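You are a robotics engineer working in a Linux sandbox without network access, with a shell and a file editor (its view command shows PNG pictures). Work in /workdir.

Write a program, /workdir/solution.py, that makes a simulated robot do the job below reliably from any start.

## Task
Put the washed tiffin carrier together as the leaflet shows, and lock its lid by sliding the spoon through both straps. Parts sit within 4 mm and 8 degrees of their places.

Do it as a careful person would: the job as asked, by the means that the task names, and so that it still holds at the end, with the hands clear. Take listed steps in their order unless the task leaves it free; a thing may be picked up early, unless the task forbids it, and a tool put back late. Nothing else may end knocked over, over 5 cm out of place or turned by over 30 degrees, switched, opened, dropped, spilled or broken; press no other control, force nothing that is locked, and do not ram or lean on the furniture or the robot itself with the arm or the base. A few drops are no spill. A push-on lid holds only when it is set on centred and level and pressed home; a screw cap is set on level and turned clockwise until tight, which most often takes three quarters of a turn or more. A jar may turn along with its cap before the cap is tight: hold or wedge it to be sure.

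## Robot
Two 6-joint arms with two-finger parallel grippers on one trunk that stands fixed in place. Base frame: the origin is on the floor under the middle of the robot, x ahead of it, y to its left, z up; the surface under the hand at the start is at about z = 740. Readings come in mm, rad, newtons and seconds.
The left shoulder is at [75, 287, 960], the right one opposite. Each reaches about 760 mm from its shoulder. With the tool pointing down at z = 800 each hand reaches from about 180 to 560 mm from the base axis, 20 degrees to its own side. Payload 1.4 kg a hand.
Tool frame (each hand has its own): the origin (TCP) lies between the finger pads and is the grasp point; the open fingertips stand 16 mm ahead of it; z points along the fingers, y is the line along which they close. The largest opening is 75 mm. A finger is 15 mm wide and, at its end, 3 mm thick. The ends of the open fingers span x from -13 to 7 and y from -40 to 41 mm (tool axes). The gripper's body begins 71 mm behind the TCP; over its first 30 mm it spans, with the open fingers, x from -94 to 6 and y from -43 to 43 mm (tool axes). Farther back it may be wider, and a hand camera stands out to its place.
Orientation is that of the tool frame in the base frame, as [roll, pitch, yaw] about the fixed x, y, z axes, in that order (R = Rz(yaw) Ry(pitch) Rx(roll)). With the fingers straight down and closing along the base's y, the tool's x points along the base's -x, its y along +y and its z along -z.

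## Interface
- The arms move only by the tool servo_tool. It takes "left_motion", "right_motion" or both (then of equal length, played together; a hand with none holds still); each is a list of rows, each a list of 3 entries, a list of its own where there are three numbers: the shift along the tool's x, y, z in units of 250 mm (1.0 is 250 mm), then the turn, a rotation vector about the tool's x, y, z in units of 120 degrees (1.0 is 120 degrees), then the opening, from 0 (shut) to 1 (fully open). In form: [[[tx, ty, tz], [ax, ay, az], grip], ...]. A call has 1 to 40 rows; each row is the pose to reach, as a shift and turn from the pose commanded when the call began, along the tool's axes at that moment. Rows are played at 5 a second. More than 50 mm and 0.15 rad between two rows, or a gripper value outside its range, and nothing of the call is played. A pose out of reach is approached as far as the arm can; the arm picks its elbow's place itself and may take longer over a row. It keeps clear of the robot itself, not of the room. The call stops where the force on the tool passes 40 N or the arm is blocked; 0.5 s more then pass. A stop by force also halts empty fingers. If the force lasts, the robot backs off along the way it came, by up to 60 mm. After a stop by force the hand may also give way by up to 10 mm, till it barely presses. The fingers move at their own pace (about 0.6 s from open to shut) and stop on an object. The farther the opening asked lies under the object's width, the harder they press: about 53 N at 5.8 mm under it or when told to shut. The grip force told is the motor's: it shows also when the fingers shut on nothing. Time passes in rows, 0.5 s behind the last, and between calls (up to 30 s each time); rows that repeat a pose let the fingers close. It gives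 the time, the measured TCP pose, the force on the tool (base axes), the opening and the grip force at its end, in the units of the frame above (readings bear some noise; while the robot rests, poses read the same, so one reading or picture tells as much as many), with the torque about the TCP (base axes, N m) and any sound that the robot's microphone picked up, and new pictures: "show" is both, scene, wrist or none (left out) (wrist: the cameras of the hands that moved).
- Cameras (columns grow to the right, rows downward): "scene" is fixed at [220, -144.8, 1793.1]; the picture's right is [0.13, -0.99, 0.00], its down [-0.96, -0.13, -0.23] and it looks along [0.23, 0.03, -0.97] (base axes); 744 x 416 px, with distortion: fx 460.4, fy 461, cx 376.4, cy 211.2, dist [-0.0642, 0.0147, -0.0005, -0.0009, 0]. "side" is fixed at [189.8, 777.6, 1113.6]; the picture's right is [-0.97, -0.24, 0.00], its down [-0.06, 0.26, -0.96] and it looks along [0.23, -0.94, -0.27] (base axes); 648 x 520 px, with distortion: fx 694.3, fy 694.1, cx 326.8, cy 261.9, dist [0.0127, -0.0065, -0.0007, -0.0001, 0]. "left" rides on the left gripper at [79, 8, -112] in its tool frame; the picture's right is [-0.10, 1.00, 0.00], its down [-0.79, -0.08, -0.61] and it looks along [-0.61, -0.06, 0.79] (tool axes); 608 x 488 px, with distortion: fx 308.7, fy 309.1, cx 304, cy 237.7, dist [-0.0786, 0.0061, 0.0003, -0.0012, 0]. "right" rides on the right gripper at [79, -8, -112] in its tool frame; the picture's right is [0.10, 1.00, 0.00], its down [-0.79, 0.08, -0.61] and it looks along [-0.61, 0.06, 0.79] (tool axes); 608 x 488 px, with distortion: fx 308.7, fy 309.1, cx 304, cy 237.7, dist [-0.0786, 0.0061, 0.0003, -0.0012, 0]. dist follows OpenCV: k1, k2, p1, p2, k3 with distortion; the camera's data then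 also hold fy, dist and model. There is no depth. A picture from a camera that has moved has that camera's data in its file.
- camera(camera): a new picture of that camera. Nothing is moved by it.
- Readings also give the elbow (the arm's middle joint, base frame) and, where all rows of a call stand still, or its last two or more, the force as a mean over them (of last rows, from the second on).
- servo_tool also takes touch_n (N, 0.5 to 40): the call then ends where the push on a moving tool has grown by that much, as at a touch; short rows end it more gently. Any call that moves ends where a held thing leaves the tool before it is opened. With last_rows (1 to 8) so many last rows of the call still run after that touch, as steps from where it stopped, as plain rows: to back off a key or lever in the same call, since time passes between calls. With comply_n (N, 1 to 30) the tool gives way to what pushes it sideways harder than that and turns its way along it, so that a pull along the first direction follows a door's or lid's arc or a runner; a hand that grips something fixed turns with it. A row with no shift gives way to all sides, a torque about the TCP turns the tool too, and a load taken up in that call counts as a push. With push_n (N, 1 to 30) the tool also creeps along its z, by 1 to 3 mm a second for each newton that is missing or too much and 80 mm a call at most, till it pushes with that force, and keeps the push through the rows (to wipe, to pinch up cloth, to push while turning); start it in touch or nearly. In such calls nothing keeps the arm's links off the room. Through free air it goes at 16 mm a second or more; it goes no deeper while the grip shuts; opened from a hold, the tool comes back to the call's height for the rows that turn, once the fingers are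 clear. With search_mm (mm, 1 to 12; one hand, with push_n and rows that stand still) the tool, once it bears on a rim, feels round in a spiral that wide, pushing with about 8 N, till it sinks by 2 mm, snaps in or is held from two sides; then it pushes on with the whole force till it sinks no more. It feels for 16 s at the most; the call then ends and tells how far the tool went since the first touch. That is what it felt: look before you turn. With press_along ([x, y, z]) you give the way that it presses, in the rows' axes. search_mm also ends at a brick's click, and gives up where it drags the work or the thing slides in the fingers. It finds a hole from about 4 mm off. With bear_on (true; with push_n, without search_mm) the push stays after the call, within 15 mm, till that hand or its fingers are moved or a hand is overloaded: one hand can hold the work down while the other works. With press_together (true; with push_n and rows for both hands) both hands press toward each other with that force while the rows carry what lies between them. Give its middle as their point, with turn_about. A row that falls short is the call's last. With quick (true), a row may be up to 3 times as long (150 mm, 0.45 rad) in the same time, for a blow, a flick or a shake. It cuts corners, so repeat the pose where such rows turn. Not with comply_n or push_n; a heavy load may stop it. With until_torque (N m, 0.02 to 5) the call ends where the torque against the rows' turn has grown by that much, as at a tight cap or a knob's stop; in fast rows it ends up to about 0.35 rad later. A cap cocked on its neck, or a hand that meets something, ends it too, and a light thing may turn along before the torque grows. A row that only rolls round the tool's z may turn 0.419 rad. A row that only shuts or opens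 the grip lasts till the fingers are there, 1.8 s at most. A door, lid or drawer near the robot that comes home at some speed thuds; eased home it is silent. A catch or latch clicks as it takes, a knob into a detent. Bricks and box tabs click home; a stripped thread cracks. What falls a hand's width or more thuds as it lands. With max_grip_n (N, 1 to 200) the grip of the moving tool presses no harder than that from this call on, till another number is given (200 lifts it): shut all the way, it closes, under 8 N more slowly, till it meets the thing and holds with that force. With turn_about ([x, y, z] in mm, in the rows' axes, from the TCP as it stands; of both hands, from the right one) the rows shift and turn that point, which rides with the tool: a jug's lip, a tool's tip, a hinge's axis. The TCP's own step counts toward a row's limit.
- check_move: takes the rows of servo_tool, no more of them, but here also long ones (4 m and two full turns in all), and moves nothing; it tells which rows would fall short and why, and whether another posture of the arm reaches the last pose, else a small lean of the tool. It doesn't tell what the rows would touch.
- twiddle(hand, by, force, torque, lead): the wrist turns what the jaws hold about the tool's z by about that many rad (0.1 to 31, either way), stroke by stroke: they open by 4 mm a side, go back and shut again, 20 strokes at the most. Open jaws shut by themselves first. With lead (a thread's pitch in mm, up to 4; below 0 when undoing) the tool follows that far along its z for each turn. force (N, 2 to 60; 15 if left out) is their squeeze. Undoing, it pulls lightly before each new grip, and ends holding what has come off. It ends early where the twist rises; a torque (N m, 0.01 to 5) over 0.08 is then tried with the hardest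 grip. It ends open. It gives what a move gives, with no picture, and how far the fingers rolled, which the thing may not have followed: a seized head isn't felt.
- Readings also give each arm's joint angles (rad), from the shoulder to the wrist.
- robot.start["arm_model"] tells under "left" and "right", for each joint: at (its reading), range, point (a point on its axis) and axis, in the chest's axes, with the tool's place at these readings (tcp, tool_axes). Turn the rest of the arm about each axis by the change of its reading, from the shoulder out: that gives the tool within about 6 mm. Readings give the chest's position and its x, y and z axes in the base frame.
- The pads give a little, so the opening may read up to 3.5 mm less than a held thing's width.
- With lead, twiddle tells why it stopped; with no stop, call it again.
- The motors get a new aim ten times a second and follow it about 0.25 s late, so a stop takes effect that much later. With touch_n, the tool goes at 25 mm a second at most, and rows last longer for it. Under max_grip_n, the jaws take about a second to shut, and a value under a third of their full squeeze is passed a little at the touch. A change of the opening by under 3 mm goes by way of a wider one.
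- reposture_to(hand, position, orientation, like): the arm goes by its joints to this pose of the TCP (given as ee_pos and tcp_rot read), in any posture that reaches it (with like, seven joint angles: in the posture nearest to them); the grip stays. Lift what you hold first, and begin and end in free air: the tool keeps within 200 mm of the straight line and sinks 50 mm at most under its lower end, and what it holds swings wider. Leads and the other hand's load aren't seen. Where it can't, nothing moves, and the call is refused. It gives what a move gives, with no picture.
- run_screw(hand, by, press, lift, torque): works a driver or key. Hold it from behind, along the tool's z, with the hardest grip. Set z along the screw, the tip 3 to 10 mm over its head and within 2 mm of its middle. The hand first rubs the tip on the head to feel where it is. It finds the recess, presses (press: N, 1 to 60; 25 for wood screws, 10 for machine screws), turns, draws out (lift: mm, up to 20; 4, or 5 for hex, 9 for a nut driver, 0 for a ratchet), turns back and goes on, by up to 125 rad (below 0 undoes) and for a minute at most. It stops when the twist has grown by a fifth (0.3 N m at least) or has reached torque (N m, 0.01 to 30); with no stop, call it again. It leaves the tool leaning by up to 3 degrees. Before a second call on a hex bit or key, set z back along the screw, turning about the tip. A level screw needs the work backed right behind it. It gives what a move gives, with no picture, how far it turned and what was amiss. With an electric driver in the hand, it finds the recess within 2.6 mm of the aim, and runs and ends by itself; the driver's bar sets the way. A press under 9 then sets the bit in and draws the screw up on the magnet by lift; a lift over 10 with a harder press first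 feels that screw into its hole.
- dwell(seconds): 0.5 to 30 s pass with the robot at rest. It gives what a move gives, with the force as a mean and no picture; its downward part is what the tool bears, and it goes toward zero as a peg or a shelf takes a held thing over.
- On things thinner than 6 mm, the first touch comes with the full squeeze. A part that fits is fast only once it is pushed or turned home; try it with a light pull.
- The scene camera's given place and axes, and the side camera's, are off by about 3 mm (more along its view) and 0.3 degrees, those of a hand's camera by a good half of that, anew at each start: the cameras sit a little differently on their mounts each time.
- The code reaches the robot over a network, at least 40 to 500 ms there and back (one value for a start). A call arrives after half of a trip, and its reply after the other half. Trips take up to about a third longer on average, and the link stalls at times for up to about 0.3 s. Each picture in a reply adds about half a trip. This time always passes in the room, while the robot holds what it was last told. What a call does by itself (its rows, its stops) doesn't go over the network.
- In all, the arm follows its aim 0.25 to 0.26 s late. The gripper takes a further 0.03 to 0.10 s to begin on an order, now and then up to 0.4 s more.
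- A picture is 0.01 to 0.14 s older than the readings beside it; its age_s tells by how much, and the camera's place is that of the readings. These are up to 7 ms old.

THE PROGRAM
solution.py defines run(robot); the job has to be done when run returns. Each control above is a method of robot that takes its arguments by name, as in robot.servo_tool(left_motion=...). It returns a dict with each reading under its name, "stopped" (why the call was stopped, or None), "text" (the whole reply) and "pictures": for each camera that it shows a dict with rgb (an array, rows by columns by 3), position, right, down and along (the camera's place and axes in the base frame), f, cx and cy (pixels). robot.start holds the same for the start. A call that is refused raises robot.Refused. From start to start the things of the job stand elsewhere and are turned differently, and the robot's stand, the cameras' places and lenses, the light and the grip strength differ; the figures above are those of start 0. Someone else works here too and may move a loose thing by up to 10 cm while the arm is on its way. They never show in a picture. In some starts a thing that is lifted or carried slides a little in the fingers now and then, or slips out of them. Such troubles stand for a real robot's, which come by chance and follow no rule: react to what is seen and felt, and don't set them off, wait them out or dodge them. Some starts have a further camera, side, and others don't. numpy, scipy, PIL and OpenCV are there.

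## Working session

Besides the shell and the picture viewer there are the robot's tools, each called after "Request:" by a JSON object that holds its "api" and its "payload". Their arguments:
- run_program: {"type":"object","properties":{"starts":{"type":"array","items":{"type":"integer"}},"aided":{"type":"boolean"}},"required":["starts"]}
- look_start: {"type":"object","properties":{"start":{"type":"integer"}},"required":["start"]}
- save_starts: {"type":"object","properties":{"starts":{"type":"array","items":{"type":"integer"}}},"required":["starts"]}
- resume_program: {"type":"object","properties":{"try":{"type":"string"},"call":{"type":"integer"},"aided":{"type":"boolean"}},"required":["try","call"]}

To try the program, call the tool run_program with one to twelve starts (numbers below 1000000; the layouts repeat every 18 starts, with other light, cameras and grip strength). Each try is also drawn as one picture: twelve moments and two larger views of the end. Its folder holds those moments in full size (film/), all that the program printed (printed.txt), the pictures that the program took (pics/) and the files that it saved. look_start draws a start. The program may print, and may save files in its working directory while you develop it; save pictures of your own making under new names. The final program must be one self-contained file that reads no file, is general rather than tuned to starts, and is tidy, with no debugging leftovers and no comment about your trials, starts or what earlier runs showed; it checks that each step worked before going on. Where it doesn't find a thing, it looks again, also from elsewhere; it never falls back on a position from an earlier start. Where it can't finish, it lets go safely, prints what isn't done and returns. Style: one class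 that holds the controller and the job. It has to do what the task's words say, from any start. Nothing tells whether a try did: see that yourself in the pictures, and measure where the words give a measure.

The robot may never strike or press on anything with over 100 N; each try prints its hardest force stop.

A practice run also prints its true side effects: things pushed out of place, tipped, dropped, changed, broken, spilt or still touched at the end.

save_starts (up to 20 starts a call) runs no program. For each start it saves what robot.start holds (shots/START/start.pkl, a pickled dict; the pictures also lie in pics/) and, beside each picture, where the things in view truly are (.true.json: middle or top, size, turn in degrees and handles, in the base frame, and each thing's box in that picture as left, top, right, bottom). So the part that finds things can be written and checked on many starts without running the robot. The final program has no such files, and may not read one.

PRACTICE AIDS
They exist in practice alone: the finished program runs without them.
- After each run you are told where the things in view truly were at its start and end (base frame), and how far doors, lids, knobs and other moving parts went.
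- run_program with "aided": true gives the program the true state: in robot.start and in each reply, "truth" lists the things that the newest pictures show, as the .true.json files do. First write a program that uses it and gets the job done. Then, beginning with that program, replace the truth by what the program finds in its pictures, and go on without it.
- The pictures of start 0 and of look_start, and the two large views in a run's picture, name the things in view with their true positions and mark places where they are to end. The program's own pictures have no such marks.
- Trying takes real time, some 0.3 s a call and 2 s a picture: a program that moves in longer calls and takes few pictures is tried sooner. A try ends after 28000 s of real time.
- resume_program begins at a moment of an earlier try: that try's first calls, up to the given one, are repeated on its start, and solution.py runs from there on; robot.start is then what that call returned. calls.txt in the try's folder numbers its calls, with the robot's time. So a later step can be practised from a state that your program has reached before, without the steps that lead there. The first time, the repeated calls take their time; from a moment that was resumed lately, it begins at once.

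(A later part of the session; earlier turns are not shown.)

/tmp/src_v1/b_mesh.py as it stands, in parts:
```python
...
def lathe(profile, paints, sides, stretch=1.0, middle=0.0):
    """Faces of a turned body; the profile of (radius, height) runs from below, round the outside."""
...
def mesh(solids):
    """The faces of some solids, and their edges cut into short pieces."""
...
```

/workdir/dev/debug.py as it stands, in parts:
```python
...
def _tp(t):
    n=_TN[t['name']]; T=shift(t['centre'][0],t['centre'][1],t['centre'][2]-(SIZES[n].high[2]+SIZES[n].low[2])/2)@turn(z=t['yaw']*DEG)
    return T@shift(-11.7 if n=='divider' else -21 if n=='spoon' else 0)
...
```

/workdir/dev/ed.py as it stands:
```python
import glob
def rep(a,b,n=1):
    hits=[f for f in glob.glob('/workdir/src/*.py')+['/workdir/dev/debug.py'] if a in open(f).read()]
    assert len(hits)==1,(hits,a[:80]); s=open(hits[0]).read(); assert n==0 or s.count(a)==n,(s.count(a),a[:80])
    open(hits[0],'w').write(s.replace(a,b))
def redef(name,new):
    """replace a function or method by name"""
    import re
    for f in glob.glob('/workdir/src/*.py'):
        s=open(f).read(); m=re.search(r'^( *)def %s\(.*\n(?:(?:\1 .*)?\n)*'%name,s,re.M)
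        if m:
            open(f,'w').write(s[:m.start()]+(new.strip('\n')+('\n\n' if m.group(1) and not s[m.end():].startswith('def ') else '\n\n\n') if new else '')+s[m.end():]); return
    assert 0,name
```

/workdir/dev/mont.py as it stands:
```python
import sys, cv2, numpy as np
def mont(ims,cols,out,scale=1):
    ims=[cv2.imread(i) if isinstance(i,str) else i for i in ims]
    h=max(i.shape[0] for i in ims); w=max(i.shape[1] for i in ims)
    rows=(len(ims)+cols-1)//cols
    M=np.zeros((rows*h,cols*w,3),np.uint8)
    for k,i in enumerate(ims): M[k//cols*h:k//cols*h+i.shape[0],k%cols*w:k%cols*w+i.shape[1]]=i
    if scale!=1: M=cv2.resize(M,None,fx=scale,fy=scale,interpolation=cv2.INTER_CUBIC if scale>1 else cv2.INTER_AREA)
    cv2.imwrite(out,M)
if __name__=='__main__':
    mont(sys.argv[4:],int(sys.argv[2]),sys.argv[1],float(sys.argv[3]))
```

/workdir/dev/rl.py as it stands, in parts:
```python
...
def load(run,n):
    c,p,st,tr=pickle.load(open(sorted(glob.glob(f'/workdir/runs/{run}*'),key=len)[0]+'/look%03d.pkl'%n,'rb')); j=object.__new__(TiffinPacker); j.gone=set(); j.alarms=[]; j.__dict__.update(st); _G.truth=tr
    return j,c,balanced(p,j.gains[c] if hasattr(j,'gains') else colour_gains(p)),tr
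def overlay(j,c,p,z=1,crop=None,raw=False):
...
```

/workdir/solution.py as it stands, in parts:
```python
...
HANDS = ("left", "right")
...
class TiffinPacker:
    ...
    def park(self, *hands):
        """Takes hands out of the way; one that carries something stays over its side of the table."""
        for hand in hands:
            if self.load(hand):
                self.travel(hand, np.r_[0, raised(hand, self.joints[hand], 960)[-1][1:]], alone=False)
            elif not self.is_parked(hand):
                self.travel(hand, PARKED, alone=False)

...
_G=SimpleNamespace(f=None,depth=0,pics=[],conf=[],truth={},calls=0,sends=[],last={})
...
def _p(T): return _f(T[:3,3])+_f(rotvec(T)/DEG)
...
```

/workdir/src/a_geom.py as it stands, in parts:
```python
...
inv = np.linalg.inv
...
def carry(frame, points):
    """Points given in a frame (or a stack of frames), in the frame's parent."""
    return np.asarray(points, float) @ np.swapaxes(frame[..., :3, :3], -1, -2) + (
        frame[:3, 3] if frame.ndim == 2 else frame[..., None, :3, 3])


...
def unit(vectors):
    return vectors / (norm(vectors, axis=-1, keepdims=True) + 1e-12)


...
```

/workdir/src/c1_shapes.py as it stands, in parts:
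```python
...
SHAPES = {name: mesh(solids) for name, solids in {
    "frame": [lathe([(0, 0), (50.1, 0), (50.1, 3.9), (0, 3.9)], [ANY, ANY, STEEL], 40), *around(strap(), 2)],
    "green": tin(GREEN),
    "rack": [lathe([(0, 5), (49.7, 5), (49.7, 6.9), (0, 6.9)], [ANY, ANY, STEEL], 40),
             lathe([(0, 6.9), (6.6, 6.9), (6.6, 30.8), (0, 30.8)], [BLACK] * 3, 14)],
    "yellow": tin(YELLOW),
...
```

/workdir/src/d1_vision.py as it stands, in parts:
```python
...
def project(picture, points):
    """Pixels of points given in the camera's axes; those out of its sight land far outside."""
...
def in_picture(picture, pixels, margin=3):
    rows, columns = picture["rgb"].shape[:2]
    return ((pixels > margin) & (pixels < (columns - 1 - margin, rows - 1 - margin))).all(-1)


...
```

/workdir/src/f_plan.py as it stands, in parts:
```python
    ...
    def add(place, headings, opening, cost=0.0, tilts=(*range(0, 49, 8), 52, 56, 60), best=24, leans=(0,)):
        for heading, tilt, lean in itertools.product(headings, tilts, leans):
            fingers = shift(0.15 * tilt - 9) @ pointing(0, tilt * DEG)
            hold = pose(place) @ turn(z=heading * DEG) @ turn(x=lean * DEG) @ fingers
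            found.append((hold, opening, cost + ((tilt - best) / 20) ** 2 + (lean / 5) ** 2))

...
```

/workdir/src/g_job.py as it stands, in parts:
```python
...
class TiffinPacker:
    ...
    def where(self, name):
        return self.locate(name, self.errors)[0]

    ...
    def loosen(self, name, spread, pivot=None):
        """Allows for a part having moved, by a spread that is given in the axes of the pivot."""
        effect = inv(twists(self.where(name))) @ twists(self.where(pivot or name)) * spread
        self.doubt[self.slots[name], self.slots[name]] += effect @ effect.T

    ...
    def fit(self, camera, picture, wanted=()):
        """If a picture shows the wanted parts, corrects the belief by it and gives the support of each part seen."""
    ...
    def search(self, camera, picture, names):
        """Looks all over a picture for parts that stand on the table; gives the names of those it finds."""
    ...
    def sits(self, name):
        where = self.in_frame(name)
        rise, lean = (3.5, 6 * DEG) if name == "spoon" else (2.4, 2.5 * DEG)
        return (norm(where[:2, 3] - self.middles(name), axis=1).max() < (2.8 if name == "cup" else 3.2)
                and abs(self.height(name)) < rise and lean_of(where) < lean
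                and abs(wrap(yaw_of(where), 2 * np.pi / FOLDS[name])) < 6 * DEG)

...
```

```bash
cd /workdir && grep -n '"cup"' src/c1_shapes.py -A2; cat > /tmp/a.py <<'E'
import sys,time; sys.argv=['x']
exec(open('/workdir/dev/rl.py').read())
ims=[]
for r,n in (('036_start104',66),('036_start104',68)):
    j,c,p,tr=load(r,n); j.fit(c,p)
    ims.append(overlay(j,c,p,4,(215,150,395,280)))
mont(ims,2,'/workdir/v/a.png')
E
python3 /tmp/a.py; python3 - <<'E'
import re,glob
for f in sorted(glob.glob('/workdir/runs/03[2-6]*/log.txt')):
    L=open(f).read()
    m=re.search(r'plan cup \S+ (\w+) \[.*?\] tilt (\d+)[^\n]*\n > lower \w+ cup.*?\n    cup rel \[(.*?)\].*?(TRUE \[.*?\]|\n)',L,re.S)
    if m and (int(m[2])>28 or max(abs(float(x)) for x in m[3].split()[:2])>1.3): print(f.split('/')[3],m[1],m[2],m[3],m[4].strip())
E
```

```text
35:    "cup": [lathe([(0, 0), (15, 0), (23.7, 2.6), (24.8, 28.1), (23.3, 28.1), (22.2, 2.8), (0, 2.8)],
36-                  [ANY, ANY, ORANGE, ORANGE, ANY, ANY], 36)],
37-    "lid": [lathe([(0, 0), (50, 0), (50, 5), (54.6, 5), (54.6, 9.6), (0, 9.6)], [ANY] * 4 + [CREAM], 40), *ears(10.4),
--
42:FOLDS = {"frame": 2, "green": 2, "rack": 72, "yellow": 2, "divider": 3, "red": 2, "cup": 72, "lid": 2, "spoon": 1}
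43-
44-
032_start29 right 32 -0.4 -0.5 0.1 TRUE [0.0 -1.0 0.5]
032_start30 right 16 -1.0 -1.8 0.1 TRUE [-1.0 -2.0 0.5]
033_start25 right 15 -1.4 -1.2 0.2 TRUE [-1.0 -1.0 0.5]
033_start32 left 41 1.5 -0.5 0.7 TRUE [2.0 -1.0 0.5]
033_start38 right 41 -0.6 0.7 0.5 TRUE [0.0 1.0 0.5]
034_start23 left 24 0.8 -1.5 0.6 TRUE [1.0 -1.0 0.5]
036_start104 left 41 3.5 -0.5 0.6 TRUE [4.0 -1.0 0.5]
036_start68 left 41 3.5 -0.6 0.7 TRUE [4.0 -0.0 0.5]
```

View /workdir/v/a.png

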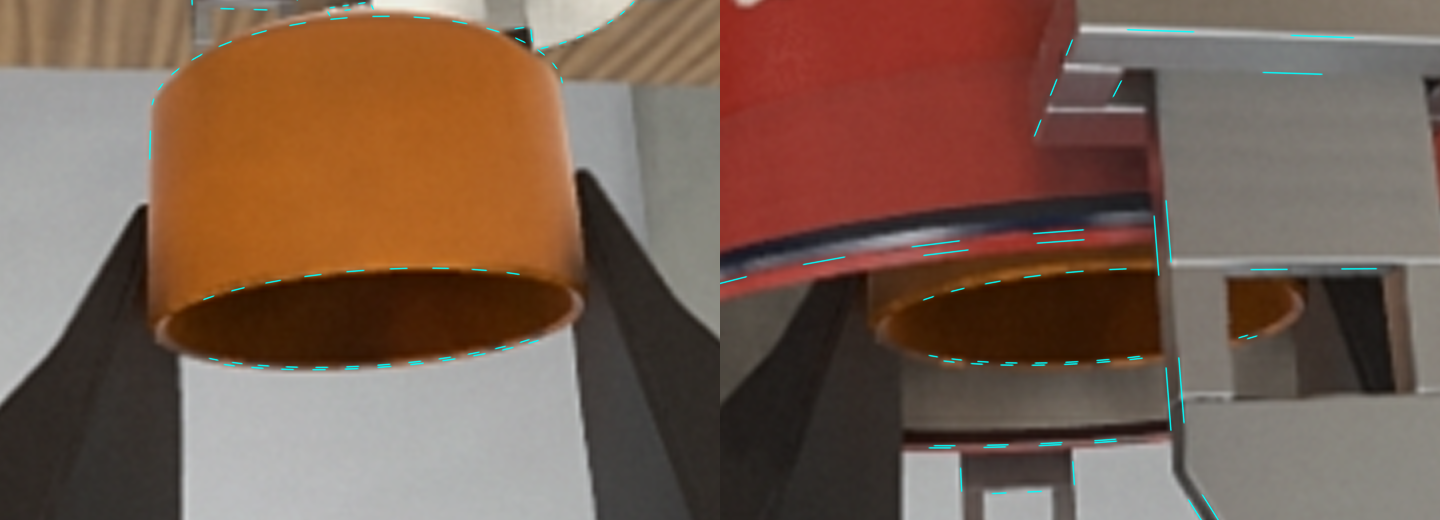

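```bash
cd /workdir && sed -n 27,41p src/c1_shapes.py; sed -n '/^def lathe/,/^def [a-z]*(.*):$/p' src/b_mesh.py | head -20; cat > /tmp/a.py <<'E'
import sys,time,re; sys.argv=['x']
exec(open('/workdir/dev/rl.py').read())
_say=lambda *a:0
from multiprocessing import Pool
C=[]
for f in sorted(glob.glob('/workdir/runs/03[2-6]*/log.txt')):
    L=open(f).read(); r=f.split('/')[3]
    m=re.search(r'plan cup \S+ (\w+) \[[^\n]*?\] tilt (\d+)[^\n]*\n > lower \w+ cup[^\n]*\n *fit#(\d+)',L)
    if m: C.append((r,int(m[3]),round(int(m[2])/8)*8))
    m=re.search(r'fit#(\d+)[^\n]*\n    cup rel',L)
    if m: C.append((r,int(m[1]),-1))
PR={'old':[(0,0),(15,0),(23.7,2.6),(24.8,28.1)],
 'a':[(0,0),(15,0),(23.4,2.1),(24.8,28.1)],
 'b':[(0,0),(15,0),(22.3,1.5),(23.7,4),(24.8,28.1)],
 'c':[(0,0),(19,0),(22.3,1.3),(23.7,4.5),(24.8,28.1)],
 'd':[(0,0),(15,0),(23.6,2.2),(24.8,28.1)]}
def work(k):
    P=PR[k]; SHAPES['cup']=mesh([lathe(P+[(23.3,28.1),(22.2,2.8),(0,2.8)],[ANY,ANY]+[ORANGE]*(len(P)-2)+[ANY,ANY],36)])
    E={}
    for r,n,tilt in C:
        j,c,p,tr=load(r,n)
        if 'cup' not in tr or 'frame' not in tr: continue
        j.loosen('cup',(3,3,3,.03,.03,0)); s=j.fit(c,p,['cup'])
        if not s: continue
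        e=(j.where('cup')-j.where('frame'))[:3,3]-(_tp(tr['cup'])-_tp(tr['frame']))[:3,3]
        u=unit((j.where('cup')-j.where(c+' camera'))[:2,3]); E.setdefault(tilt,[]).append((e[:2]@u,e[2],s['cup']))
    return k,[(t,len(v),np.mean(v,0),np.std(v,0)[0].round(2)) for t,v in sorted(E.items()) if len(v)>2]
with Pool() as Q:
    for k,o in Q.imap(work,PR):
        print(k,*['| %d n%d %s sd%s'%x for x in o])
E
timeout 570 python3 /tmp/a.py
```

```text
    "frame": [lathe([(0, 0), (50.1, 0), (50.1, 3.9), (0, 3.9)], [ANY, ANY, STEEL], 40), *around(strap(), 2)],
    "green": tin(GREEN),
    "rack": [lathe([(0, 5), (49.7, 5), (49.7, 6.9), (0, 6.9)], [ANY, ANY, STEEL], 40),
             lathe([(0, 6.9), (6.6, 6.9), (6.6, 30.8), (0, 30.8)], [BLACK] * 3, 14)],
    "yellow": tin(YELLOW),
    "divider": [lathe([(0, 0), (6.4, 0), (6.4, 30.9), (0, 30.9)], [BLUE] * 3, 14),
                *around([box(6, 49.2, -1.5, 1.5, 0, 25.7, BLUE)], 3)],
    "red": tin(RED),
    "cup": [lathe([(0, 0), (15, 0), (23.7, 2.6), (24.8, 28.1), (23.3, 28.1), (22.2, 2.8), (0, 2.8)],
                  [ANY, ANY, ORANGE, ORANGE, ANY, ANY], 36)],
    "lid": [lathe([(0, 0), (50, 0), (50, 5), (54.6, 5), (54.6, 9.6), (0, 9.6)], [ANY] * 4 + [CREAM], 40), *ears(10.4),
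            box(-8.5, 8.5, -24.4, 24.4, 35, 43.1, BLACK), *around([box(-7.8, 7.8, 21, 24, 9.6, 35, ANY)], 2)],
    "spoon": spoon(),
}.items()}
# In how many equal steps round its axis each part looks the same.
def lathe(profile, paints, sides, stretch=1.0, middle=0.0):
    """Faces of a turned body; the profile of (radius, height) runs from below, round the outside."""
    angle = np.linspace(0, 2 * np.pi, sides + 1)
    ring = np.c_[stretch * np.cos(angle), np.sin(angle), 0 * angle] * (1 + (np.pi / sides) ** 2 / 3)
    rings = [ring * radius + (middle, 0, z) for radius, z in profile]
    return [([low[i], low[i + 1], high[i + 1], high[i]], paint)
            for low, high, paint in zip(rings, rings[1:], paints) for i in range(sides)]


def block(low, high, paint, side_paint=None):
old | -1 n37 [-0.04 -0.34  0.79] sd0.5 | 16 n21 [-0.45  0.14  0.77] sd0.51 | 24 n11 [-0.27 -0.04  0.77] sd0.45 | 40 n4 [-1.98  0.42  0.86] sd0.51
a | -1 n37 [-0.26 -0.17  0.79] sd0.51 | 16 n21 [-0.47  0.15  0.77] sd0.5 | 24 n11 [ 0.06 -0.2   0.77] sd0.48 | 40 n4 [-1.4   0.31  0.87] sd0.44
b | -1 n37 [-0.98  0.39  0.78] sd0.67 | 16 n21 [-2.07  1.15  0.77] sd0.5 | 24 n11 [-1.47  0.52  0.77] sd0.45 | 40 n4 [-2.01  0.44  0.87] sd0.44
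c | -1 n37 [-1.06  0.47  0.78] sd0.8 | 16 n21 [-1.95  1.09  0.77] sd0.49 | 24 n11 [-1.06  0.35  0.77] sd0.49 | 40 n4 [-1.53  0.35  0.87] sd0.46
d | -1 n37 [ 0.06 -0.41  0.79] sd0.49 | 16 n21 [-0.08 -0.09  0.77] sd0.52 | 24 n11 [ 0.42 -0.38  0.77] sd0.47 | 40 n4 [-1.15  0.25  0.87] sd0.47
```

```bash
cd /workdir && cat > /tmp/e.py <<'E'
exec(open('/workdir/dev/ed.py').read())
rep('(23.7, 2.6)','(23.6, 2.2)')
rep('(2.8 if name == "cup" else 3.2)','(2.5 if name == "cup" else 3.2)')
E
python3 /tmp/e.py; for f in $(grep -l "left the tool" runs/*/log.txt); do echo "== $f"; grep -B7 -m1 "left the tool" $f | grep "STOP\|> \|grip\|hold" | cut -c1-60 | tr '\n' '|'; grep -o -m1 "row [0-9]*" $f; done; sed -n 143,165p runs/036_start61/log.txt | cut -c1-140; grep -n -B2 -A2 "left the tool" runs/035_start108/calls.txt | cut -c1-150
```

```text
== runs/014_start2/log.txt
  grip right 0 -> 3.4 58.5|     green hold [14.1 49.4 40.4] lean 1.2 tilt 1| > lower right green c51 t132|row 10
== runs/014_start4/log.txt
  grip right 0 -> 48.7 50.7|     cup hold [-3.2 -6.3 26.8] lean 0.9 tilt 0| > lower right cup c187 t436|row 10
== runs/021_start5/log.txt
> recover c45 t747| grip right 0 -> 27.6 49.8| STOP at [518.8 -170.3 953.1][16.1 -16.0 -88.6]|row 1
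row 1
== runs/027_start15/log.txt
   grip left 0 -> 12.7 51.1|   STOP at [365.9 -55.0 770.1][0.7 0.6 0.1]|row 10
== runs/027_start2/log.txt
  grip right 0 -> 17.3 58.5|  STOP at [580.2 -220.8 776.4][-0.6 -0.0 157.9]|row 9
== runs/032_start22/log.txt
  grip right 0 -> 48.5 50.5|  STOP at [489.1 -188.8 774.7][0.0 -0.2 1.8]|row 10
== runs/033_start37/log.txt
> recover c55 t112| grip left 0 -> 2.8 51.1|    frame hold [-63.5 15.3 133.5] lean 9.8 tilt 7| STOP at [523.0 343.8 925.3][3.3 11.2 131.1]|row 19
== runs/034_start42/log.txt
  grip left 0 -> 3.1 52.5|  STOP at [500.6 80.3 775.5][-0.6 -0.1 86.6]|row 10
== runs/036_start61/log.txt
  grip right 0 -> 2.2 50.3|     divider hold [21.8 3.1 24.7] lean 0.7 tilt 0| > lower right divider c186 t369|  STOP at [395.5 -197.8 898.3][-0.7 -0.1 -91.3]|row 10
  !! the right hand did not get there: stopped in row 10 (right hand): the held thing left the tool; the commanded pose is now the measured 
> recover c187 t372
 grip right 0 -> 0.0 38.7
 grip right 20 -> 20.0 0.0
 grip right 20 -> 20.0 0.1
 fit#42 scene OK fra:93/76/82 div?46/37/0 red:130/76/87 cup:74/85/0 lid:83/88/89 spo:58/84/86
 > find divider c194 t385
  > search scene  divider c196 t386
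   fit#43 scene OK fra:93/75/81 div?46/33/0 red:130/76/87 cup:74/85/0 lid:83/88/89 spo:58/84/86
   fit#43 scene OK div:44/85/0
> install divider c196 t386
 > pick divider  c196 t386
  plan divider 1.9 right [-11 -19 26] tilt 24 [427 5 792] 0.0s
  fit#44 right OK div:61/84/0
  fit#45 scene OK fra:76/76/83 red:130/77/87 cup:74/85/0 lid:83/88/89
  fit#46 right OK div:64/81/0
  settle [0.6 2.0 0.9][-0.2 0.2 0.2]
  settle [0.1 1.8 -0.4][-0.3 0.2 0.3] x2 [-0.6 -0.8 -0.2][0.3 0.2 -0.2]
  grip right 0 -> 2.2 49.9
  fit#47 right OK div:47/80/0
     divider hold [-8.6 -20.8 26.0] lean 0.4 tilt 0
 plan divider 3.4 right [-9 -21 26] tilt 24 [427 5 792] 0.0s
 > lower right divider c211 t414
```

```bash
cd /workdir && cat dev/build.py && cat > dev/drop.py <<'E'

# ======== development: let go of parts in mid-carry to exercise the recovery
_SETS=[('frame','yellow','cup'),('green','divider','lid'),('rack','red','spoon'),('cup','spoon')]
_D=TiffinPacker
class TiffinPacker(_D):
    def travel(self,h,joints,alone=True):
        if not hasattr(_G,'drops'):
            _G.rng=np.random.default_rng(int(self.robot.start['pictures']['scene']['rgb'].astype(np.int64).sum())); _G.drops=set(_SETS[_G.rng.integers(len(_SETS))]); _say('DROPS',_G.drops)
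        if alone: self.park(HANDS[h=='left'])
        _G.cut=self.load(h) in _G.drops
        _D.travel(self,h,joints,alone)
    def send(self,h,c):
        if not getattr(_G,'cut',0): return _D.send(self,h,c)
        _G.cut=0; n=self.load(h); _G.drops.discard(n); k=min(int(_G.rng.integers(2,8)),len(c)-5)
        _D.send(self,h,c[:k]); self.openings[h]=self.reading[h+'_grip_width']+9
        _D.send(self,h,c[k:k+4]); self.openings[h]=0; _say('STOP dropped',n,_p(self.where(n)))
        raise RuntimeError('dropped '+n)
E
python3 dev/build.py && cat dev/drop.py >> solution.py
```

```text
import glob,sys,pickle
s=''.join(open(f).read() for f in sorted(glob.glob('/workdir/src/*.py')))
if 'final' not in sys.argv: s+=open('/workdir/dev/debug.py').read()
if 'resume' in sys.argv:
    d=sorted(glob.glob(f'/workdir/runs/{sys.argv[2]}*'),key=len)[0]; n=int(sys.argv[3])
    s+='RESUME=%r\n'%pickle.dumps(pickle.load(open(d+'/look%03d.pkl'%n,'rb'))[2])
    print(d.split('/')[-1],'call',[l for l in open(d+'/calls.txt') if 'camera' in l][n].strip())
open('/workdir/solution.py','w').write(s); compile(s,'solution.py','exec'); print(len(s.splitlines()),'lines')
1800 lines
```

Request:
{"api": "run_program", "payload": {"starts": [71,72,73,74,75,76,77,78,79,80], "aided": true}}

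```text
start 71: the program ran to its end; ended at 929 s after 475 calls; force stops 0; side effects: none; picture: runs/037_start71/film.png
truly, at the start (base frame, mm): tiffin frame middle [536.0, -49.0, 820.0], turned -3.0 degrees; green tin middle [321.0, -362.0, 763.0], turned -43.0 degrees; yellow tin middle [541.0, 125.0, 763.0], turned 82.0 degrees; red tin middle [346.0, 188.0, 763.0], turned 131.0 degrees; rice rack middle [396.0, -4.0, 755.0], turned -89.0 degrees; divider middle [376.0, -181.0, 755.0], turned 82.0 degrees; sauce cup middle [532.0, -145.0, 754.0], turned -92.0 degrees; tiffin lid middle [523.0, -327.0, 762.0], turned 1.0 degrees; long spoon middle [273.0, -34.0, 757.0], turned -89.0 degrees; spoon rest middle [273.0, -30.0, 748.0], turned -89.0 degrees; thumb nut middle [306.0, 330.0, 748.0], turned -90.0 degrees; new washer middle [391.0, 325.0, 759.0], turned -90.0 degrees; knurled headgear middle [476.0, 315.0, 778.0], turned -90.0 degrees; bell cover middle [546.0, 400.0, 760.0], turned -90.0 degrees; tiffin leaflet middle [735.0, -100.0, 873.0], turned -90.0 degrees
truly, at the end (base frame, mm): tiffin frame middle [427.0, -21.0, 820.0], turned -89.0 degrees; green tin middle [428.0, -20.0, 767.0], turned 91.0 degrees; yellow tin middle [427.0, -22.0, 809.0], turned 91.0 degrees; red tin middle [426.0, -22.0, 851.0], turned 91.0 degrees; rice rack middle [427.0, -21.0, 766.0], turned -54.0 degrees; divider middle [437.0, -15.0, 808.0], turned 30.0 degrees; sauce cup middle [425.0, -20.0, 849.0], turned -46.0 degrees; tiffin lid middle [428.0, -21.0, 890.0], turned -89.0 degrees; long spoon middle [427.0, -41.0, 881.0], turned -89.0 degrees; spoon rest middle [273.0, -30.0, 748.0], turned -89.0 degrees; cross handle middle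 [311.0, 575.0, 746.0], turned -75.0 degrees; thumb nut middle [306.0, 330.0, 748.0], turned -90.0 degrees; new washer middle [391.0, 325.0, 759.0], turned -90.0 degrees
Trying again: dropped frame.
Trying again: dropped yellow.
Trying again: dropped cup.

start 72: the program ran to its end; ended at 881 s after 457 calls; force stops 0; side effects: none; picture: runs/037_start72/film.png
truly, at the start (base frame, mm): tiffin frame middle [544.0, -24.0, 820.0], turned 166.0 degrees; green tin middle [330.0, -329.0, 763.0], turned -8.0 degrees; yellow tin middle [508.0, 186.0, 763.0], turned 142.0 degrees; red tin middle [327.0, 101.0, 763.0], turned 86.0 degrees; rice rack middle [385.0, -51.0, 755.0], turned -166.0 degrees; divider middle [371.0, -184.0, 755.0], turned -19.0 degrees; sauce cup middle [512.0, -215.0, 754.0], turned 177.0 degrees; tiffin lid middle [532.0, -333.0, 762.0], turned 4.0 degrees; long spoon middle [277.0, -135.0, 757.0], turned -87.0 degrees; spoon rest middle [277.0, -132.0, 748.0], turned -87.0 degrees; thumb nut middle [306.0, 330.0, 748.0], turned -90.0 degrees; new washer middle [391.0, 325.0, 759.0], turned -90.0 degrees; knurled headgear middle [476.0, 315.0, 778.0], turned -90.0 degrees
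truly, at the end (base frame, mm): tiffin frame middle [431.0, -17.0, 820.0], turned 91.0 degrees; green tin middle [431.0, -16.0, 767.0], turned 90.0 degrees; yellow tin middle [432.0, -17.0, 809.0], turned 91.0 degrees; red tin middle [431.0, -18.0, 851.0], turned 91.0 degrees; rice rack middle [430.0, -16.0, 766.0], turned 106.0 degrees; divider middle [431.0, -28.0, 808.0], turned -90.0 degrees; sauce cup middle [431.0, -18.0, 849.0], turned -140.0 degrees; tiffin lid middle [431.0, -18.0, 890.0], turned 91.0 degrees; long spoon middle [431.0, -38.0, 881.0], turned -90.0 degrees; spoon rest middle [277.0, -132.0, 748.0], turned -87.0 degrees; cross handle middle [311.0, 575.0, 746.0], turned -75.0 degrees; thumb nut middle [306.0, 330.0, 748.0], turned -90.0 degrees; new washer middle [391.0, 325.0, 759.0], turned -90.0 degrees
Trying again: dropped cup.
Trying again: the right hand did not get there: stopped in row 10 (right hand): the held thing left the tool; the commanded pose is now the measured one.
Trying again: dropped spoon.

start 73: the program ran to its end; ended at 842 s after 426 calls; force stops 0; side effects: none; picture: runs/037_start73/film.png
truly, at the start (base frame, mm): tiffin frame middle [596.0, 61.0, 820.0], turned -161.0 degrees; green tin middle [393.0, -206.0, 763.0], turned -178.0 degrees; yellow tin middle [587.0, 261.0, 763.0], turned -19.0 degrees; red tin middle [398.0, 324.0, 763.0], turned -161.0 degrees; rice rack middle [432.0, 152.0, 755.0], turned -96.0 degrees; divider middle [437.0, 1.0, 755.0], turned 151.0 degrees; sauce cup middle [536.0, -61.0, 754.0], turned -100.0 degrees; tiffin lid middle [554.0, -198.0, 762.0], turned -1.0 degrees; long spoon middle [326.0, 32.0, 757.0], turned -93.0 degrees; spoon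 rest middle [326.0, 35.0, 748.0], turned -93.0 degrees; thumb nut middle [356.0, 480.0, 748.0], turned -90.0 degrees; new washer middle [441.0, 475.0, 759.0], turned -90.0 degrees; knurled headgear middle [526.0, 465.0, 778.0], turned -90.0 degrees
truly, at the end (base frame, mm): tiffin frame middle [447.0, 6.0, 820.0], turned -90.0 degrees; green tin middle [447.0, 7.0, 767.0], turned -90.0 degrees; yellow tin middle [447.0, 6.0, 809.0], turned -90.0 degrees; red tin middle [447.0, 6.0, 851.0], turned 90.0 degrees; rice rack middle [447.0, 7.0, 766.0], turned -95.0 degrees; divider middle [438.0, 11.0, 808.0], turned 149.0 degrees; sauce cup middle [446.0, 5.0, 849.0], turned -139.0 degrees; tiffin lid middle [448.0, 7.0, 890.0], turned -90.0 degrees; long spoon middle [379.0, 23.0, 743.0], turned -82.0 degrees; thumb nut middle [356.0, 480.0, 748.0], turned -90.0 degrees; spoon rest middle [326.0, 35.0, 748.0], turned -92.0 degrees; new washer middle [441.0, 475.0, 759.0], turned -90.0 degrees; cross handle middle [361.0, 725.0, 746.0], turned -75.0 degrees
Trying again: dropped rack.
Trying again: dropped red.
Trying again: the right hand did not get there: stopped in row 5 (right hand): the held thing left the tool; the commanded pose is now the measured one.
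Trying again: no way to bring the spoon to its place.
Trying again: no way to bring the spoon to its place.
Trying again: no way to bring the spoon to its place.
Trying again: no way to bring the spoon to its place.
Trying again: no way to bring the spoon to its place.
Trying again: no way to bring the spoon to its place.
Trying again: no way to bring the spoon to its place.
Stopped: the spoon could not be put in its place. Not done: spoon.

start 74: the program ran to its end; ended at 1230 s after 557 calls; force stops 0; side effects: none; picture: runs/037_start74/film.png
truly, at the start (base frame, mm): tiffin frame middle [582.0, 68.0, 820.0], turned -72.0 degrees; green tin middle [389.0, -184.0, 763.0], turned -5.0 degrees; yellow tin middle [556.0, 299.0, 763.0], turned -97.0 degrees; red tin middle [374.0, 301.0, 763.0], turned -153.0 degrees; rice rack middle [437.0, 124.0, 755.0], turned -82.0 degrees; divider middle [443.0, -52.0, 755.0], turned -17.0 degrees; sauce cup middle [630.0, -73.0, 754.0], turned 52.0 degrees; tiffin lid middle [580.0, -222.0, 762.0], turned 158.0 degrees; long spoon middle [335.0, 33.0, 757.0], turned -83.0 degrees; spoon rest middle [335.0, 36.0, 748.0], turned -83.0 degrees; thumb nut middle [356.0, 480.0, 748.0], turned -90.0 degrees; new washer middle [441.0, 475.0, 759.0], turned -90.0 degrees; knurled headgear middle [526.0, 465.0, 778.0], turned -90.0 degrees
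truly, at the end (base frame, mm): tiffin frame middle [471.0, -5.0, 820.0], turned -88.0 degrees; green tin middle [471.0, -5.0, 767.0], turned -87.0 degrees; yellow tin middle [472.0, -4.0, 809.0], turned -88.0 degrees; red tin middle [470.0, -5.0, 851.0], turned 92.0 degrees; rice rack middle [471.0, -4.0, 766.0], turned -48.0 degrees; divider middle [482.0, 1.0, 808.0], turned 31.0 degrees; sauce cup middle [470.0, -4.0, 849.0], turned 24.0 degrees; tiffin lid middle [472.0, -5.0, 890.0], turned 92.0 degrees; long spoon middle [404.0, 131.0, 744.0], turned 178.0 degrees; thumb nut middle [356.0, 480.0, 748.0], turned -90.0 degrees; spoon rest middle [335.0, 36.0, 748.0], turned -83.0 degrees; new washer middle [441.0, 475.0, 759.0], turned -90.0 degrees; cross handle middle [361.0, 725.0, 746.0], turned -75.0 degrees
Trying again: dropped cup.
Trying again: dropped spoon.
Trying again: the fingers have missed the spoon.
Trying again: the fingers have missed the spoon.
Trying again: the fingers have missed the spoon.
Trying again: the fingers have missed the spoon.
Trying again: the fingers have missed the spoon.
Trying again: the fingers have missed the spoon.
Stopped: the spoon could not be put in its place. Not done: spoon.

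start 75: the program ran to its end; ended at 988 s after 437 calls; force stops 0; side effects: none; picture: runs/037_start75/film.png
truly, at the start (base frame, mm): tiffin frame middle [593.0, -86.0, 820.0], turned -100.0 degrees; green tin middle [402.0, -342.0, 763.0], turned -1.0 degrees; yellow tin middle [529.0, 114.0, 763.0], turned 89.0 degrees; red tin middle [372.0, 167.0, 763.0], turned -178.0 degrees; rice rack middle [437.0, -55.0, 755.0], turned -98.0 degrees; divider middle [439.0, -199.0, 755.0], turned -33.0 degrees; sauce cup middle [544.0, -229.0, 754.0], turned -168.0 degrees; tiffin lid middle [571.0, -332.0, 762.0], turned -1.0 degrees; long spoon middle [338.0, -122.0, 757.0], turned -90.0 degrees; spoon rest middle [338.0, -118.0, 748.0], turned -90.0 degrees; thumb nut middle [356.0, 330.0, 748.0], turned -90.0 degrees; new washer middle [441.0, 325.0, 759.0], turned -90.0 degrees; knurled headgear middle [526.0, 315.0, 778.0], turned -90.0 degrees
truly, at the end (base frame, mm): tiffin frame middle [420.0, -20.0, 820.0], turned -90.0 degrees; green tin middle [421.0, -21.0, 767.0], turned 90.0 degrees; yellow tin middle [421.0, -21.0, 809.0], turned 91.0 degrees; red tin middle [419.0, -20.0, 851.0], turned 90.0 degrees; rice rack middle [420.0, -21.0, 766.0], turned 167.0 degrees; divider middle [422.0, -31.0, 808.0], turned -89.0 degrees; sauce cup middle [419.0, -20.0, 849.0], turned 160.0 degrees; tiffin lid middle [421.0, -21.0, 890.0], turned 90.0 degrees; long spoon middle [420.0, -42.0, 881.0], turned -90.0 degrees; spoon rest middle [337.0, -118.0, 748.0], turned -91.0 degrees; cross handle middle [361.0, 575.0, 746.0], turned -75.0 degrees; thumb nut middle [356.0, 330.0, 748.0], turned -90.0 degrees
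Trying again: dropped cup.
Trying again: dropped spoon.

start 76: the program ran to its end; ended at 879 s after 462 calls; force stops 0; side effects: none; picture: runs/037_start76/film.png
truly, at the start (base frame, mm): tiffin frame middle [487.0, -46.0, 820.0], turned 1.0 degrees; green tin middle [292.0, -336.0, 763.0], turned -93.0 degrees; yellow tin middle [439.0, 198.0, 763.0], turned 87.0 degrees; red tin middle [277.0, 147.0, 763.0], turned -6.0 degrees; rice rack middle [339.0, -50.0, 755.0], turned -88.0 degrees; divider middle [351.0, -189.0, 755.0], turned -148.0 degrees; sauce cup middle [488.0, -183.0, 754.0], turned 21.0 degrees; tiffin lid middle [468.0, -347.0, 762.0], turned -106.0 degrees; long spoon middle [248.0, -126.0, 757.0], turned -88.0 degrees; spoon rest middle [248.0, -123.0, 748.0], turned -88.0 degrees; thumb nut middle [256.0, 330.0, 748.0], turned -90.0 degrees; new washer middle [341.0, 325.0, 759.0], turned -90.0 degrees; knurled headgear middle [426.0, 315.0, 778.0], turned -90.0 degrees; tiffin leaflet middle [685.0, -100.0, 873.0], turned -90.0 degrees
truly, at the end (base frame, mm): tiffin frame middle [466.0, -3.0, 820.0], turned -90.0 degrees; green tin middle [467.0, -3.0, 767.0], turned -90.0 degrees; yellow tin middle [466.0, -3.0, 809.0], turned 90.0 degrees; red tin middle [465.0, -4.0, 851.0], turned -90.0 degrees; rice rack middle [466.0, -4.0, 766.0], turned -28.0 degrees; divider middle [466.0, -14.0, 808.0], turned -90.0 degrees; sauce cup middle [466.0, -3.0, 849.0], turned 88.0 degrees; tiffin lid middle [467.0, -4.0, 890.0], turned -90.0 degrees; long spoon middle [467.0, -25.0, 881.0], turned -90.0 degrees; spoon rest middle [248.0, -123.0, 748.0], turned -88.0 degrees; cross handle middle [261.0,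 575.0, 746.0], turned -75.0 degrees; thumb nut middle [256.0, 330.0, 748.0], turned -90.0 degrees; new washer middle [341.0, 325.0, 759.0], turned -90.0 degrees; scrap tray middle [391.0, 615.0, 753.0], turned -88.0 degrees; knurled headgear middle [426.0, 315.0, 778.0], turned -90.0 degrees
Trying again: dropped green.
Trying again: dropped divider.
Trying again: dropped lid.

start 77: the program ran to its end; ended at 937 s after 449 calls; force stops 0; side effects: none; picture: runs/037_start77/film.png
truly, at the start (base frame, mm): tiffin frame middle [446.0, 0.0, 820.0], turned -90.0 degrees; green tin middle [290.0, -231.0, 763.0], turned -58.0 degrees; yellow tin middle [495.0, 237.0, 763.0], turned -107.0 degrees; red tin middle [286.0, 284.0, 763.0], turned 114.0 degrees; rice rack middle [322.0, 88.0, 755.0], turned -98.0 degrees; divider middle [309.0, -67.0, 755.0], turned 8.0 degrees; sauce cup middle [540.0, 32.0, 754.0], turned 100.0 degrees; tiffin lid middle [476.0, -168.0, 762.0], turned -2.0 degrees; long spoon middle [225.0, -4.0, 757.0], turned -94.0 degrees; spoon rest middle [225.0, -1.0, 748.0], turned -94.0 degrees; new washer middle [341.0, 425.0, 759.0], turned -90.0 degrees; thumb nut middle [256.0, 430.0, 748.0], turned -90.0 degrees; knurled headgear middle [426.0, 415.0, 778.0], turned -90.0 degrees; tiffin leaflet middle [685.0, 0.0, 873.0], turned -90.0 degrees
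truly, at the end (base frame, mm): tiffin frame middle [446.0, 0.0, 820.0], turned -90.0 degrees; green tin middle [445.0, 0.0, 767.0], turned 90.0 degrees; yellow tin middle [447.0, -1.0, 809.0], turned -90.0 degrees; red tin middle [446.0, -2.0, 851.0], turned 90.0 degrees; rice rack middle [445.0, -2.0, 766.0], turned -159.0 degrees; divider middle [457.0, 5.0, 808.0], turned 30.0 degrees; sauce cup middle [446.0, -1.0, 849.0], turned 25.0 degrees; tiffin lid middle [447.0, -1.0, 890.0], turned 90.0 degrees; long spoon middle [445.0, -20.0, 881.0], turned -91.0 degrees; spoon rest middle [225.0, -1.0, 748.0], turned -94.0 degrees; thumb nut middle [256.0, 430.0, 748.0], turned -90.0 degrees; cross handle middle [261.0, 675.0, 746.0], turned -75.0 degrees; new washer middle [341.0, 425.0, 759.0], turned -90.0 degrees; knurled headgear middle [426.0, 415.0, 778.0], turned -90.0 degrees
Trying again: dropped green.
Trying again: dropped divider.
Trying again: dropped lid.

start 78: the program ran to its end; ended at 1492 s after 597 calls; force stops 0; side effects: none; picture: runs/037_start78/film.png
truly, at the start (base frame, mm): tiffin frame middle [533.0, -137.0, 820.0], turned -95.0 degrees; green tin middle [328.0, -411.0, 763.0], turned -174.0 degrees; yellow tin middle [497.0, 85.0, 763.0], turned 87.0 degrees; red tin middle [327.0, 118.0, 763.0], turned -110.0 degrees; rice rack middle [387.0, -85.0, 755.0], turned -88.0 degrees; divider middle [394.0, -244.0, 755.0], turned -41.0 degrees; sauce cup middle [552.0, -268.0, 754.0], turned -43.0 degrees; tiffin lid middle [523.0, -388.0, 762.0], turned 7.0 degrees; long spoon middle [287.0, -148.0, 757.0], turned -93.0 degrees; spoon rest middle [287.0, -145.0, 748.0], turned -93.0 degrees; thumb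 nut middle [306.0, 280.0, 748.0], turned -90.0 degrees; new washer middle [391.0, 275.0, 759.0], turned -90.0 degrees; knurled headgear middle [476.0, 265.0, 778.0], turned -90.0 degrees
truly, at the end (base frame, mm): tiffin frame middle [414.0, -32.0, 820.0], turned -90.0 degrees; green tin middle [415.0, -32.0, 767.0], turned -90.0 degrees; yellow tin middle [414.0, -33.0, 809.0], turned 90.0 degrees; red tin middle [414.0, -34.0, 851.0], turned 90.0 degrees; rice rack middle [415.0, -31.0, 766.0], turned -165.0 degrees; divider middle [415.0, -44.0, 808.0], turned -91.0 degrees; sauce cup middle [413.0, -33.0, 849.0], turned 104.0 degrees; tiffin lid middle [414.0, -33.0, 890.0], turned 90.0 degrees; long spoon middle [279.0, -146.0, 760.0], turned -95.0 degrees; spoon rest middle [287.0, -145.0, 748.0], turned -93.0 degrees; cross handle middle [311.0, 525.0, 746.0], turned -75.0 degrees; thumb nut middle [306.0, 280.0, 748.0], turned -90.0 degrees; scrap tray middle [441.0, 565.0, 753.0], turned -88.0 degrees
Trying again: the red is not where it was.
Trying again: dropped cup.
Trying again: dropped spoon.
Trying again: cannot find: spoon.
Trying again: cannot find: spoon.
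Trying again: cannot find: spoon.
Trying again: cannot find: spoon.
Trying again: cannot find: spoon.
Trying again: cannot find: spoon.
Trying again: cannot find: spoon.
Stopped: the spoon could not be put in its place. Not done: spoon.

start 79: the program ran to its end; ended at 897 s after 441 calls; force stops 0; side effects: none; picture: runs/037_start79/film.png
truly, at the start (base frame, mm): tiffin frame middle [542.0, -80.0, 820.0], turned -91.0 degrees; green tin middle [338.0, -406.0, 763.0], turned 143.0 degrees; yellow tin middle [500.0, 149.0, 763.0], turned -96.0 degrees; red tin middle [335.0, 141.0, 763.0], turned 122.0 degrees; rice rack middle [420.0, -128.0, 755.0], turned -90.0 degrees; divider middle [359.0, -249.0, 755.0], turned -91.0 degrees; sauce cup middle [509.0, -244.0, 754.0], turned -124.0 degrees; tiffin lid middle [539.0, -381.0, 762.0], turned -6.0 degrees; long spoon middle [269.0, -119.0, 757.0], turned -95.0 degrees; spoon rest middle [269.0, -116.0, 748.0], turned -95.0 degrees; thumb nut middle [306.0, 280.0, 748.0], turned -90.0 degrees; new washer middle [391.0, 275.0, 759.0], turned -90.0 degrees; knurled headgear middle [476.0, 265.0, 778.0], turned -90.0 degrees
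truly, at the end (base frame, mm): tiffin frame middle [420.0, 2.0, 820.0], turned -90.0 degrees; green tin middle [420.0, 2.0, 767.0], turned -90.0 degrees; yellow tin middle [421.0, 2.0, 809.0], turned -90.0 degrees; red tin middle [421.0, 2.0, 851.0], turned 90.0 degrees; rice rack middle [419.0, 3.0, 766.0], turned -16.0 degrees; divider middle [421.0, -9.0, 808.0], turned -90.0 degrees; sauce cup middle [420.0, 2.0, 849.0], turned -171.0 degrees; tiffin lid middle [422.0, 2.0, 890.0], turned 91.0 degrees; long spoon middle [421.0, -18.0, 881.0], turned -90.0 degrees; spoon rest middle [269.0, -116.0, 748.0], turned -95.0 degrees; cross handle middle [311.0, 525.0, 746.0], turned -75.0 degrees; thumb nut middle [306.0, 280.0, 748.0], turned -90.0 degrees; scrap tray middle [441.0, 565.0, 753.0], turned -88.0 degrees
Trying again: dropped rack.
Trying again: dropped red.
Trying again: dropped spoon.

start 80: the program ran to its end; ended at 768 s after 385 calls; force stops 0; side effects: none; picture: runs/037_start80/film.png
truly, at the start (base frame, mm): tiffin frame middle [567.0, -133.0, 820.0], turned -84.0 degrees; green tin middle [359.0, -391.0, 763.0], turned -154.0 degrees; yellow tin middle [559.0, 84.0, 763.0], turned 76.0 degrees; red tin middle [391.0, 138.0, 763.0], turned 113.0 degrees; rice rack middle [421.0, -101.0, 755.0], turned -91.0 degrees; divider middle [417.0, -238.0, 755.0], turned -36.0 degrees; sauce cup middle [539.0, -304.0, 754.0], turned 130.0 degrees; tiffin lid middle [737.0, -349.0, 762.0], turned -8.0 degrees; long spoon middle [312.0, -132.0, 757.0], turned -92.0 degrees; spoon rest middle [312.0, -129.0, 748.0], turned -92.0 degrees; thumb nut middle [356.0, 280.0, 748.0], turned -90.0 degrees; new washer middle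 [441.0, 275.0, 759.0], turned -90.0 degrees; knurled headgear middle [526.0, 265.0, 778.0], turned -90.0 degrees
truly, at the end (base frame, mm): tiffin frame middle [424.0, -18.0, 820.0], turned -90.0 degrees; green tin middle [424.0, -19.0, 767.0], turned -90.0 degrees; yellow tin middle [424.0, -18.0, 809.0], turned 90.0 degrees; red tin middle [423.0, -17.0, 851.0], turned 91.0 degrees; rice rack middle [423.0, -17.0, 766.0], turned -177.0 degrees; divider middle [435.0, -12.0, 808.0], turned 30.0 degrees; sauce cup middle [424.0, -18.0, 849.0], turned -171.0 degrees; tiffin lid middle [424.0, -18.0, 890.0], turned 91.0 degrees; long spoon middle [332.0, -133.0, 744.0], turned -94.0 degrees; spoon rest middle [311.0, -129.0, 748.0], turned -92.0 degrees; cross handle middle [361.0, 525.0, 746.0], turned -75.0 degrees; thumb nut middle [356.0, 280.0, 748.0], turned -90.0 degrees
Trying again: dropped cup.
Trying again: dropped spoon.
Trying again: no way to bring the spoon to its place.
Trying again: no way to bring the spoon to its place.
Trying again: no way to bring the spoon to its place.
Trying again: no way to bring the spoon to its place.
Trying again: no way to bring the spoon to its place.
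Trying again: no way to bring the spoon to its place.
Trying again: no way to bring the spoon to its place.
Stopped: the spoon could not be put in its place. Not done: spoon.
```

```bash
cd /workdir && for s in 72 73 74 75 78 79 80; do echo == $s; grep "STOP" runs/037_start$s/log.txt | tail -2 | cut -c1-80; grep "plan spoon" runs/037_start$s/log.txt | cut -c1-70 | head -4; done; grep -B7 -m1 "missed" runs/037_start74/log.txt | cut -c1-120; sed -n 20,25p src/c1_shapes.py; cat > /tmp/a.py <<'E'
import sys,time,re; sys.argv=['x']
exec(open('/workdir/dev/rl.py').read())
ims=[]
for s in (73,74,78,80):
    r='037_start%d'%s; N=len(glob.glob(f'/workdir/runs/{r}/look*.pkl')); got=set()
    for n in range(N-1,N-8,-1):
        j,c,p,tr=load(r,n)
        if 'spoon' not in tr or (c=='scene') in got: continue
        t=tr['spoon']; u=project(p,carry(inv(j.where(c+' camera')),np.array(t['centre'],float)))
        w,h,z=(90,60,3) if c=='scene' else (135,90,2)
        if not in_picture(p,u,40): continue
        got.add(c=='scene'); u=np.clip(u,(w,h),np.array(p['rgb'].shape[1::-1])-(w,h)).astype(int)
        print(s,n,c,t['centre'],t['yaw'],t['tilt'],_p(j.where('spoon')))
        ims.append(overlay(j,c,p,z,(u[0]-w,u[1]-h,u[0]+w,u[1]+h),True))
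mont(ims,3,'/workdir/v/a.png')
E
python3 /tmp/a.py
```

```text
== 72
  STOP at [533.2 -204.2 919.7][-3.5 -3.6 107.0]
  STOP dropped spoon [366.8 -147.7 943.6][-5.9 -5.4 -88.8]
  plan spoon 0.1 right [106 -0 7] tilt 30 [429 -17 880] 0.0s
 plan spoon 0.3 right [102 2 4] tilt 45 [429 -17 880] 0.0s
  plan spoon 1.2 right [106 -0 7] tilt 30 [429 -17 880] 0.1s
 plan spoon 0.0 right [106 2 6] tilt 30 [429 -17 880] 0.0s
== 73
  STOP dropped red [405.8 306.6 944.9][1.7 0.8 8.5]
  STOP at [323.0 61.3 899.8][3.5 -1.1 -92.1]
  plan spoon 0.2 right [106 -0 7] tilt 30 [441 9 880] 0.0s
 plan spoon 0.0 right [106 1 7] tilt 30 [440 10 880] 0.0s
  plan spoon None 0.0s
  plan spoon None 0.1s
== 74
  STOP dropped cup [604.6 -39.1 885.6][0.6 -0.0 -80.0]
  STOP dropped spoon [398.4 7.5 943.7][-0.2 -1.1 -84.2]
  plan spoon 1.4 right [105 -0 7] tilt 36 [476 -5 880] 0.1s
 plan spoon 0.0 right [104 -1 7] tilt 36 [476 -4 880] 0.0s
  plan spoon None 0.2s
  plan spoon 31.9 right [21 -0 15] tilt 20 [368 180 741] 0.3s
== 75
  STOP dropped cup [565.4 -221.9 928.4][1.1 -5.8 1.6]
  STOP dropped spoon [374.9 -120.9 974.2][2.1 -2.3 -90.8]
  plan spoon 0.0 right [106 -0 7] tilt 30 [425 -22 880] 0.0s
 plan spoon 0.0 right [106 0 7] tilt 30 [424 -21 880] 0.0s
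  plan spoon 3.2 right [106 -0 7] tilt 30 [424 -21 880] 0.2s
  plan spoon 3.0 right [107 -0 7] tilt 21 [424 -21 880] 0.2s
== 78
  STOP dropped cup [547.6 -228.7 866.7][-0.0 0.7 -130.1]
  STOP dropped spoon [358.7 -153.8 947.0][-0.4 0.0 -92.5]
  plan spoon 0.0 right [106 -0 7] tilt 30 [420 -29 880] 0.0s
 plan spoon 0.0 right [106 0 7] tilt 30 [420 -29 880] 0.0s
== 79
  STOP dropped red [344.0 143.4 923.4][0.4 -2.5 -57.0]
  STOP dropped spoon [321.2 -103.8 951.8][-0.2 -0.1 -94.0]
  plan spoon 0.2 right [106 -0 7] tilt 30 [423 6 880] 0.0s
 plan spoon 0.0 right [107 0 8] tilt 29 [424 6 880] 0.0s
  plan spoon 1.5 right [107 -0 7] tilt 21 [424 6 880] 0.0s
  plan spoon 3.0 right [105 -0 7] tilt 36 [424 6 880] 0.1s
== 80
  STOP dropped cup [559.5 -288.6 895.4][2.2 -3.1 -72.7]
  STOP dropped spoon [319.8 -110.4 917.3][3.9 -2.8 -91.5]
  plan spoon 0.0 right [106 -0 7] tilt 30 [425 -19 880] 0.0s
 plan spoon 0.0 right [105 1 8] tilt 30 [425 -18 880] 0.0s
  plan spoon 4.1 right [106 -0 7] tilt 30 [425 -18 880] 0.2s
  plan spoon None 0.0s
  plan spoon 6.7 right [110 -0 15] tilt 12 [476 -4 880] 0.1s
  fit#108 right OK spo:66/80/75
  fit#109 scene OK fra:134/82/80
  fit#110 right OK spo:65/79/73
  settle [-0.1 1.5 -1.4][-0.2 -0.0 0.1]
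  settle [0.7 0.1 0.0][0.0 0.1 -0.3]
  grip right 0 -> 0.0 44.6
  !! the fingers have missed the spoon
def spoon():
    tip = [[(-81.5, -1.5, z), (-71.5, -4.2, z), (-71.5, 4.2, z), (-81.5, 1.5, z)] for z in (0, 3.9)]
    return [box(-71.5, 81, -4.2, 4.2, 0, 3.9, PINK), block(*tip, PINK),
            lathe([(0, -3), (9.1, -1.7), (15, 1.5), (16.6, 4.4), (0, 4.4)], [PINK] * 4, 24, 1.4, 101)]


73 106 scene [379.0, 23.0, 743.0] -82.0 1 [369.3 47.5 741.3][-0.6 -0.8 -81.5]
74 130 right [403.0, 131.0, 744.0] 178.0 180 [424.9 132.1 740.5][0.4 0.1 178.2]
74 129 scene [403.0, 131.0, 744.0] 178.0 180 [424.9 132.1 740.5][0.4 0.1 178.2]
78 142 left [279.0, -146.0, 760.0] -95.0 90 [355.6 -153.9 947.1][-0.6 0.2 -92.0]
78 141 scene [279.0, -146.0, 760.0] -95.0 90 [355.6 -153.9 947.1][-0.6 0.2 -92.0]
80 97 scene [332.0, -133.0, 744.0] -94.0 180 [333.9 -111.8 738.7][1.6 1.6 -93.6]
80 91 right [332.0, -133.0, 744.0] -94.0 180 [333.1 -110.1 750.8][0.5 0.4 -93.6]
```

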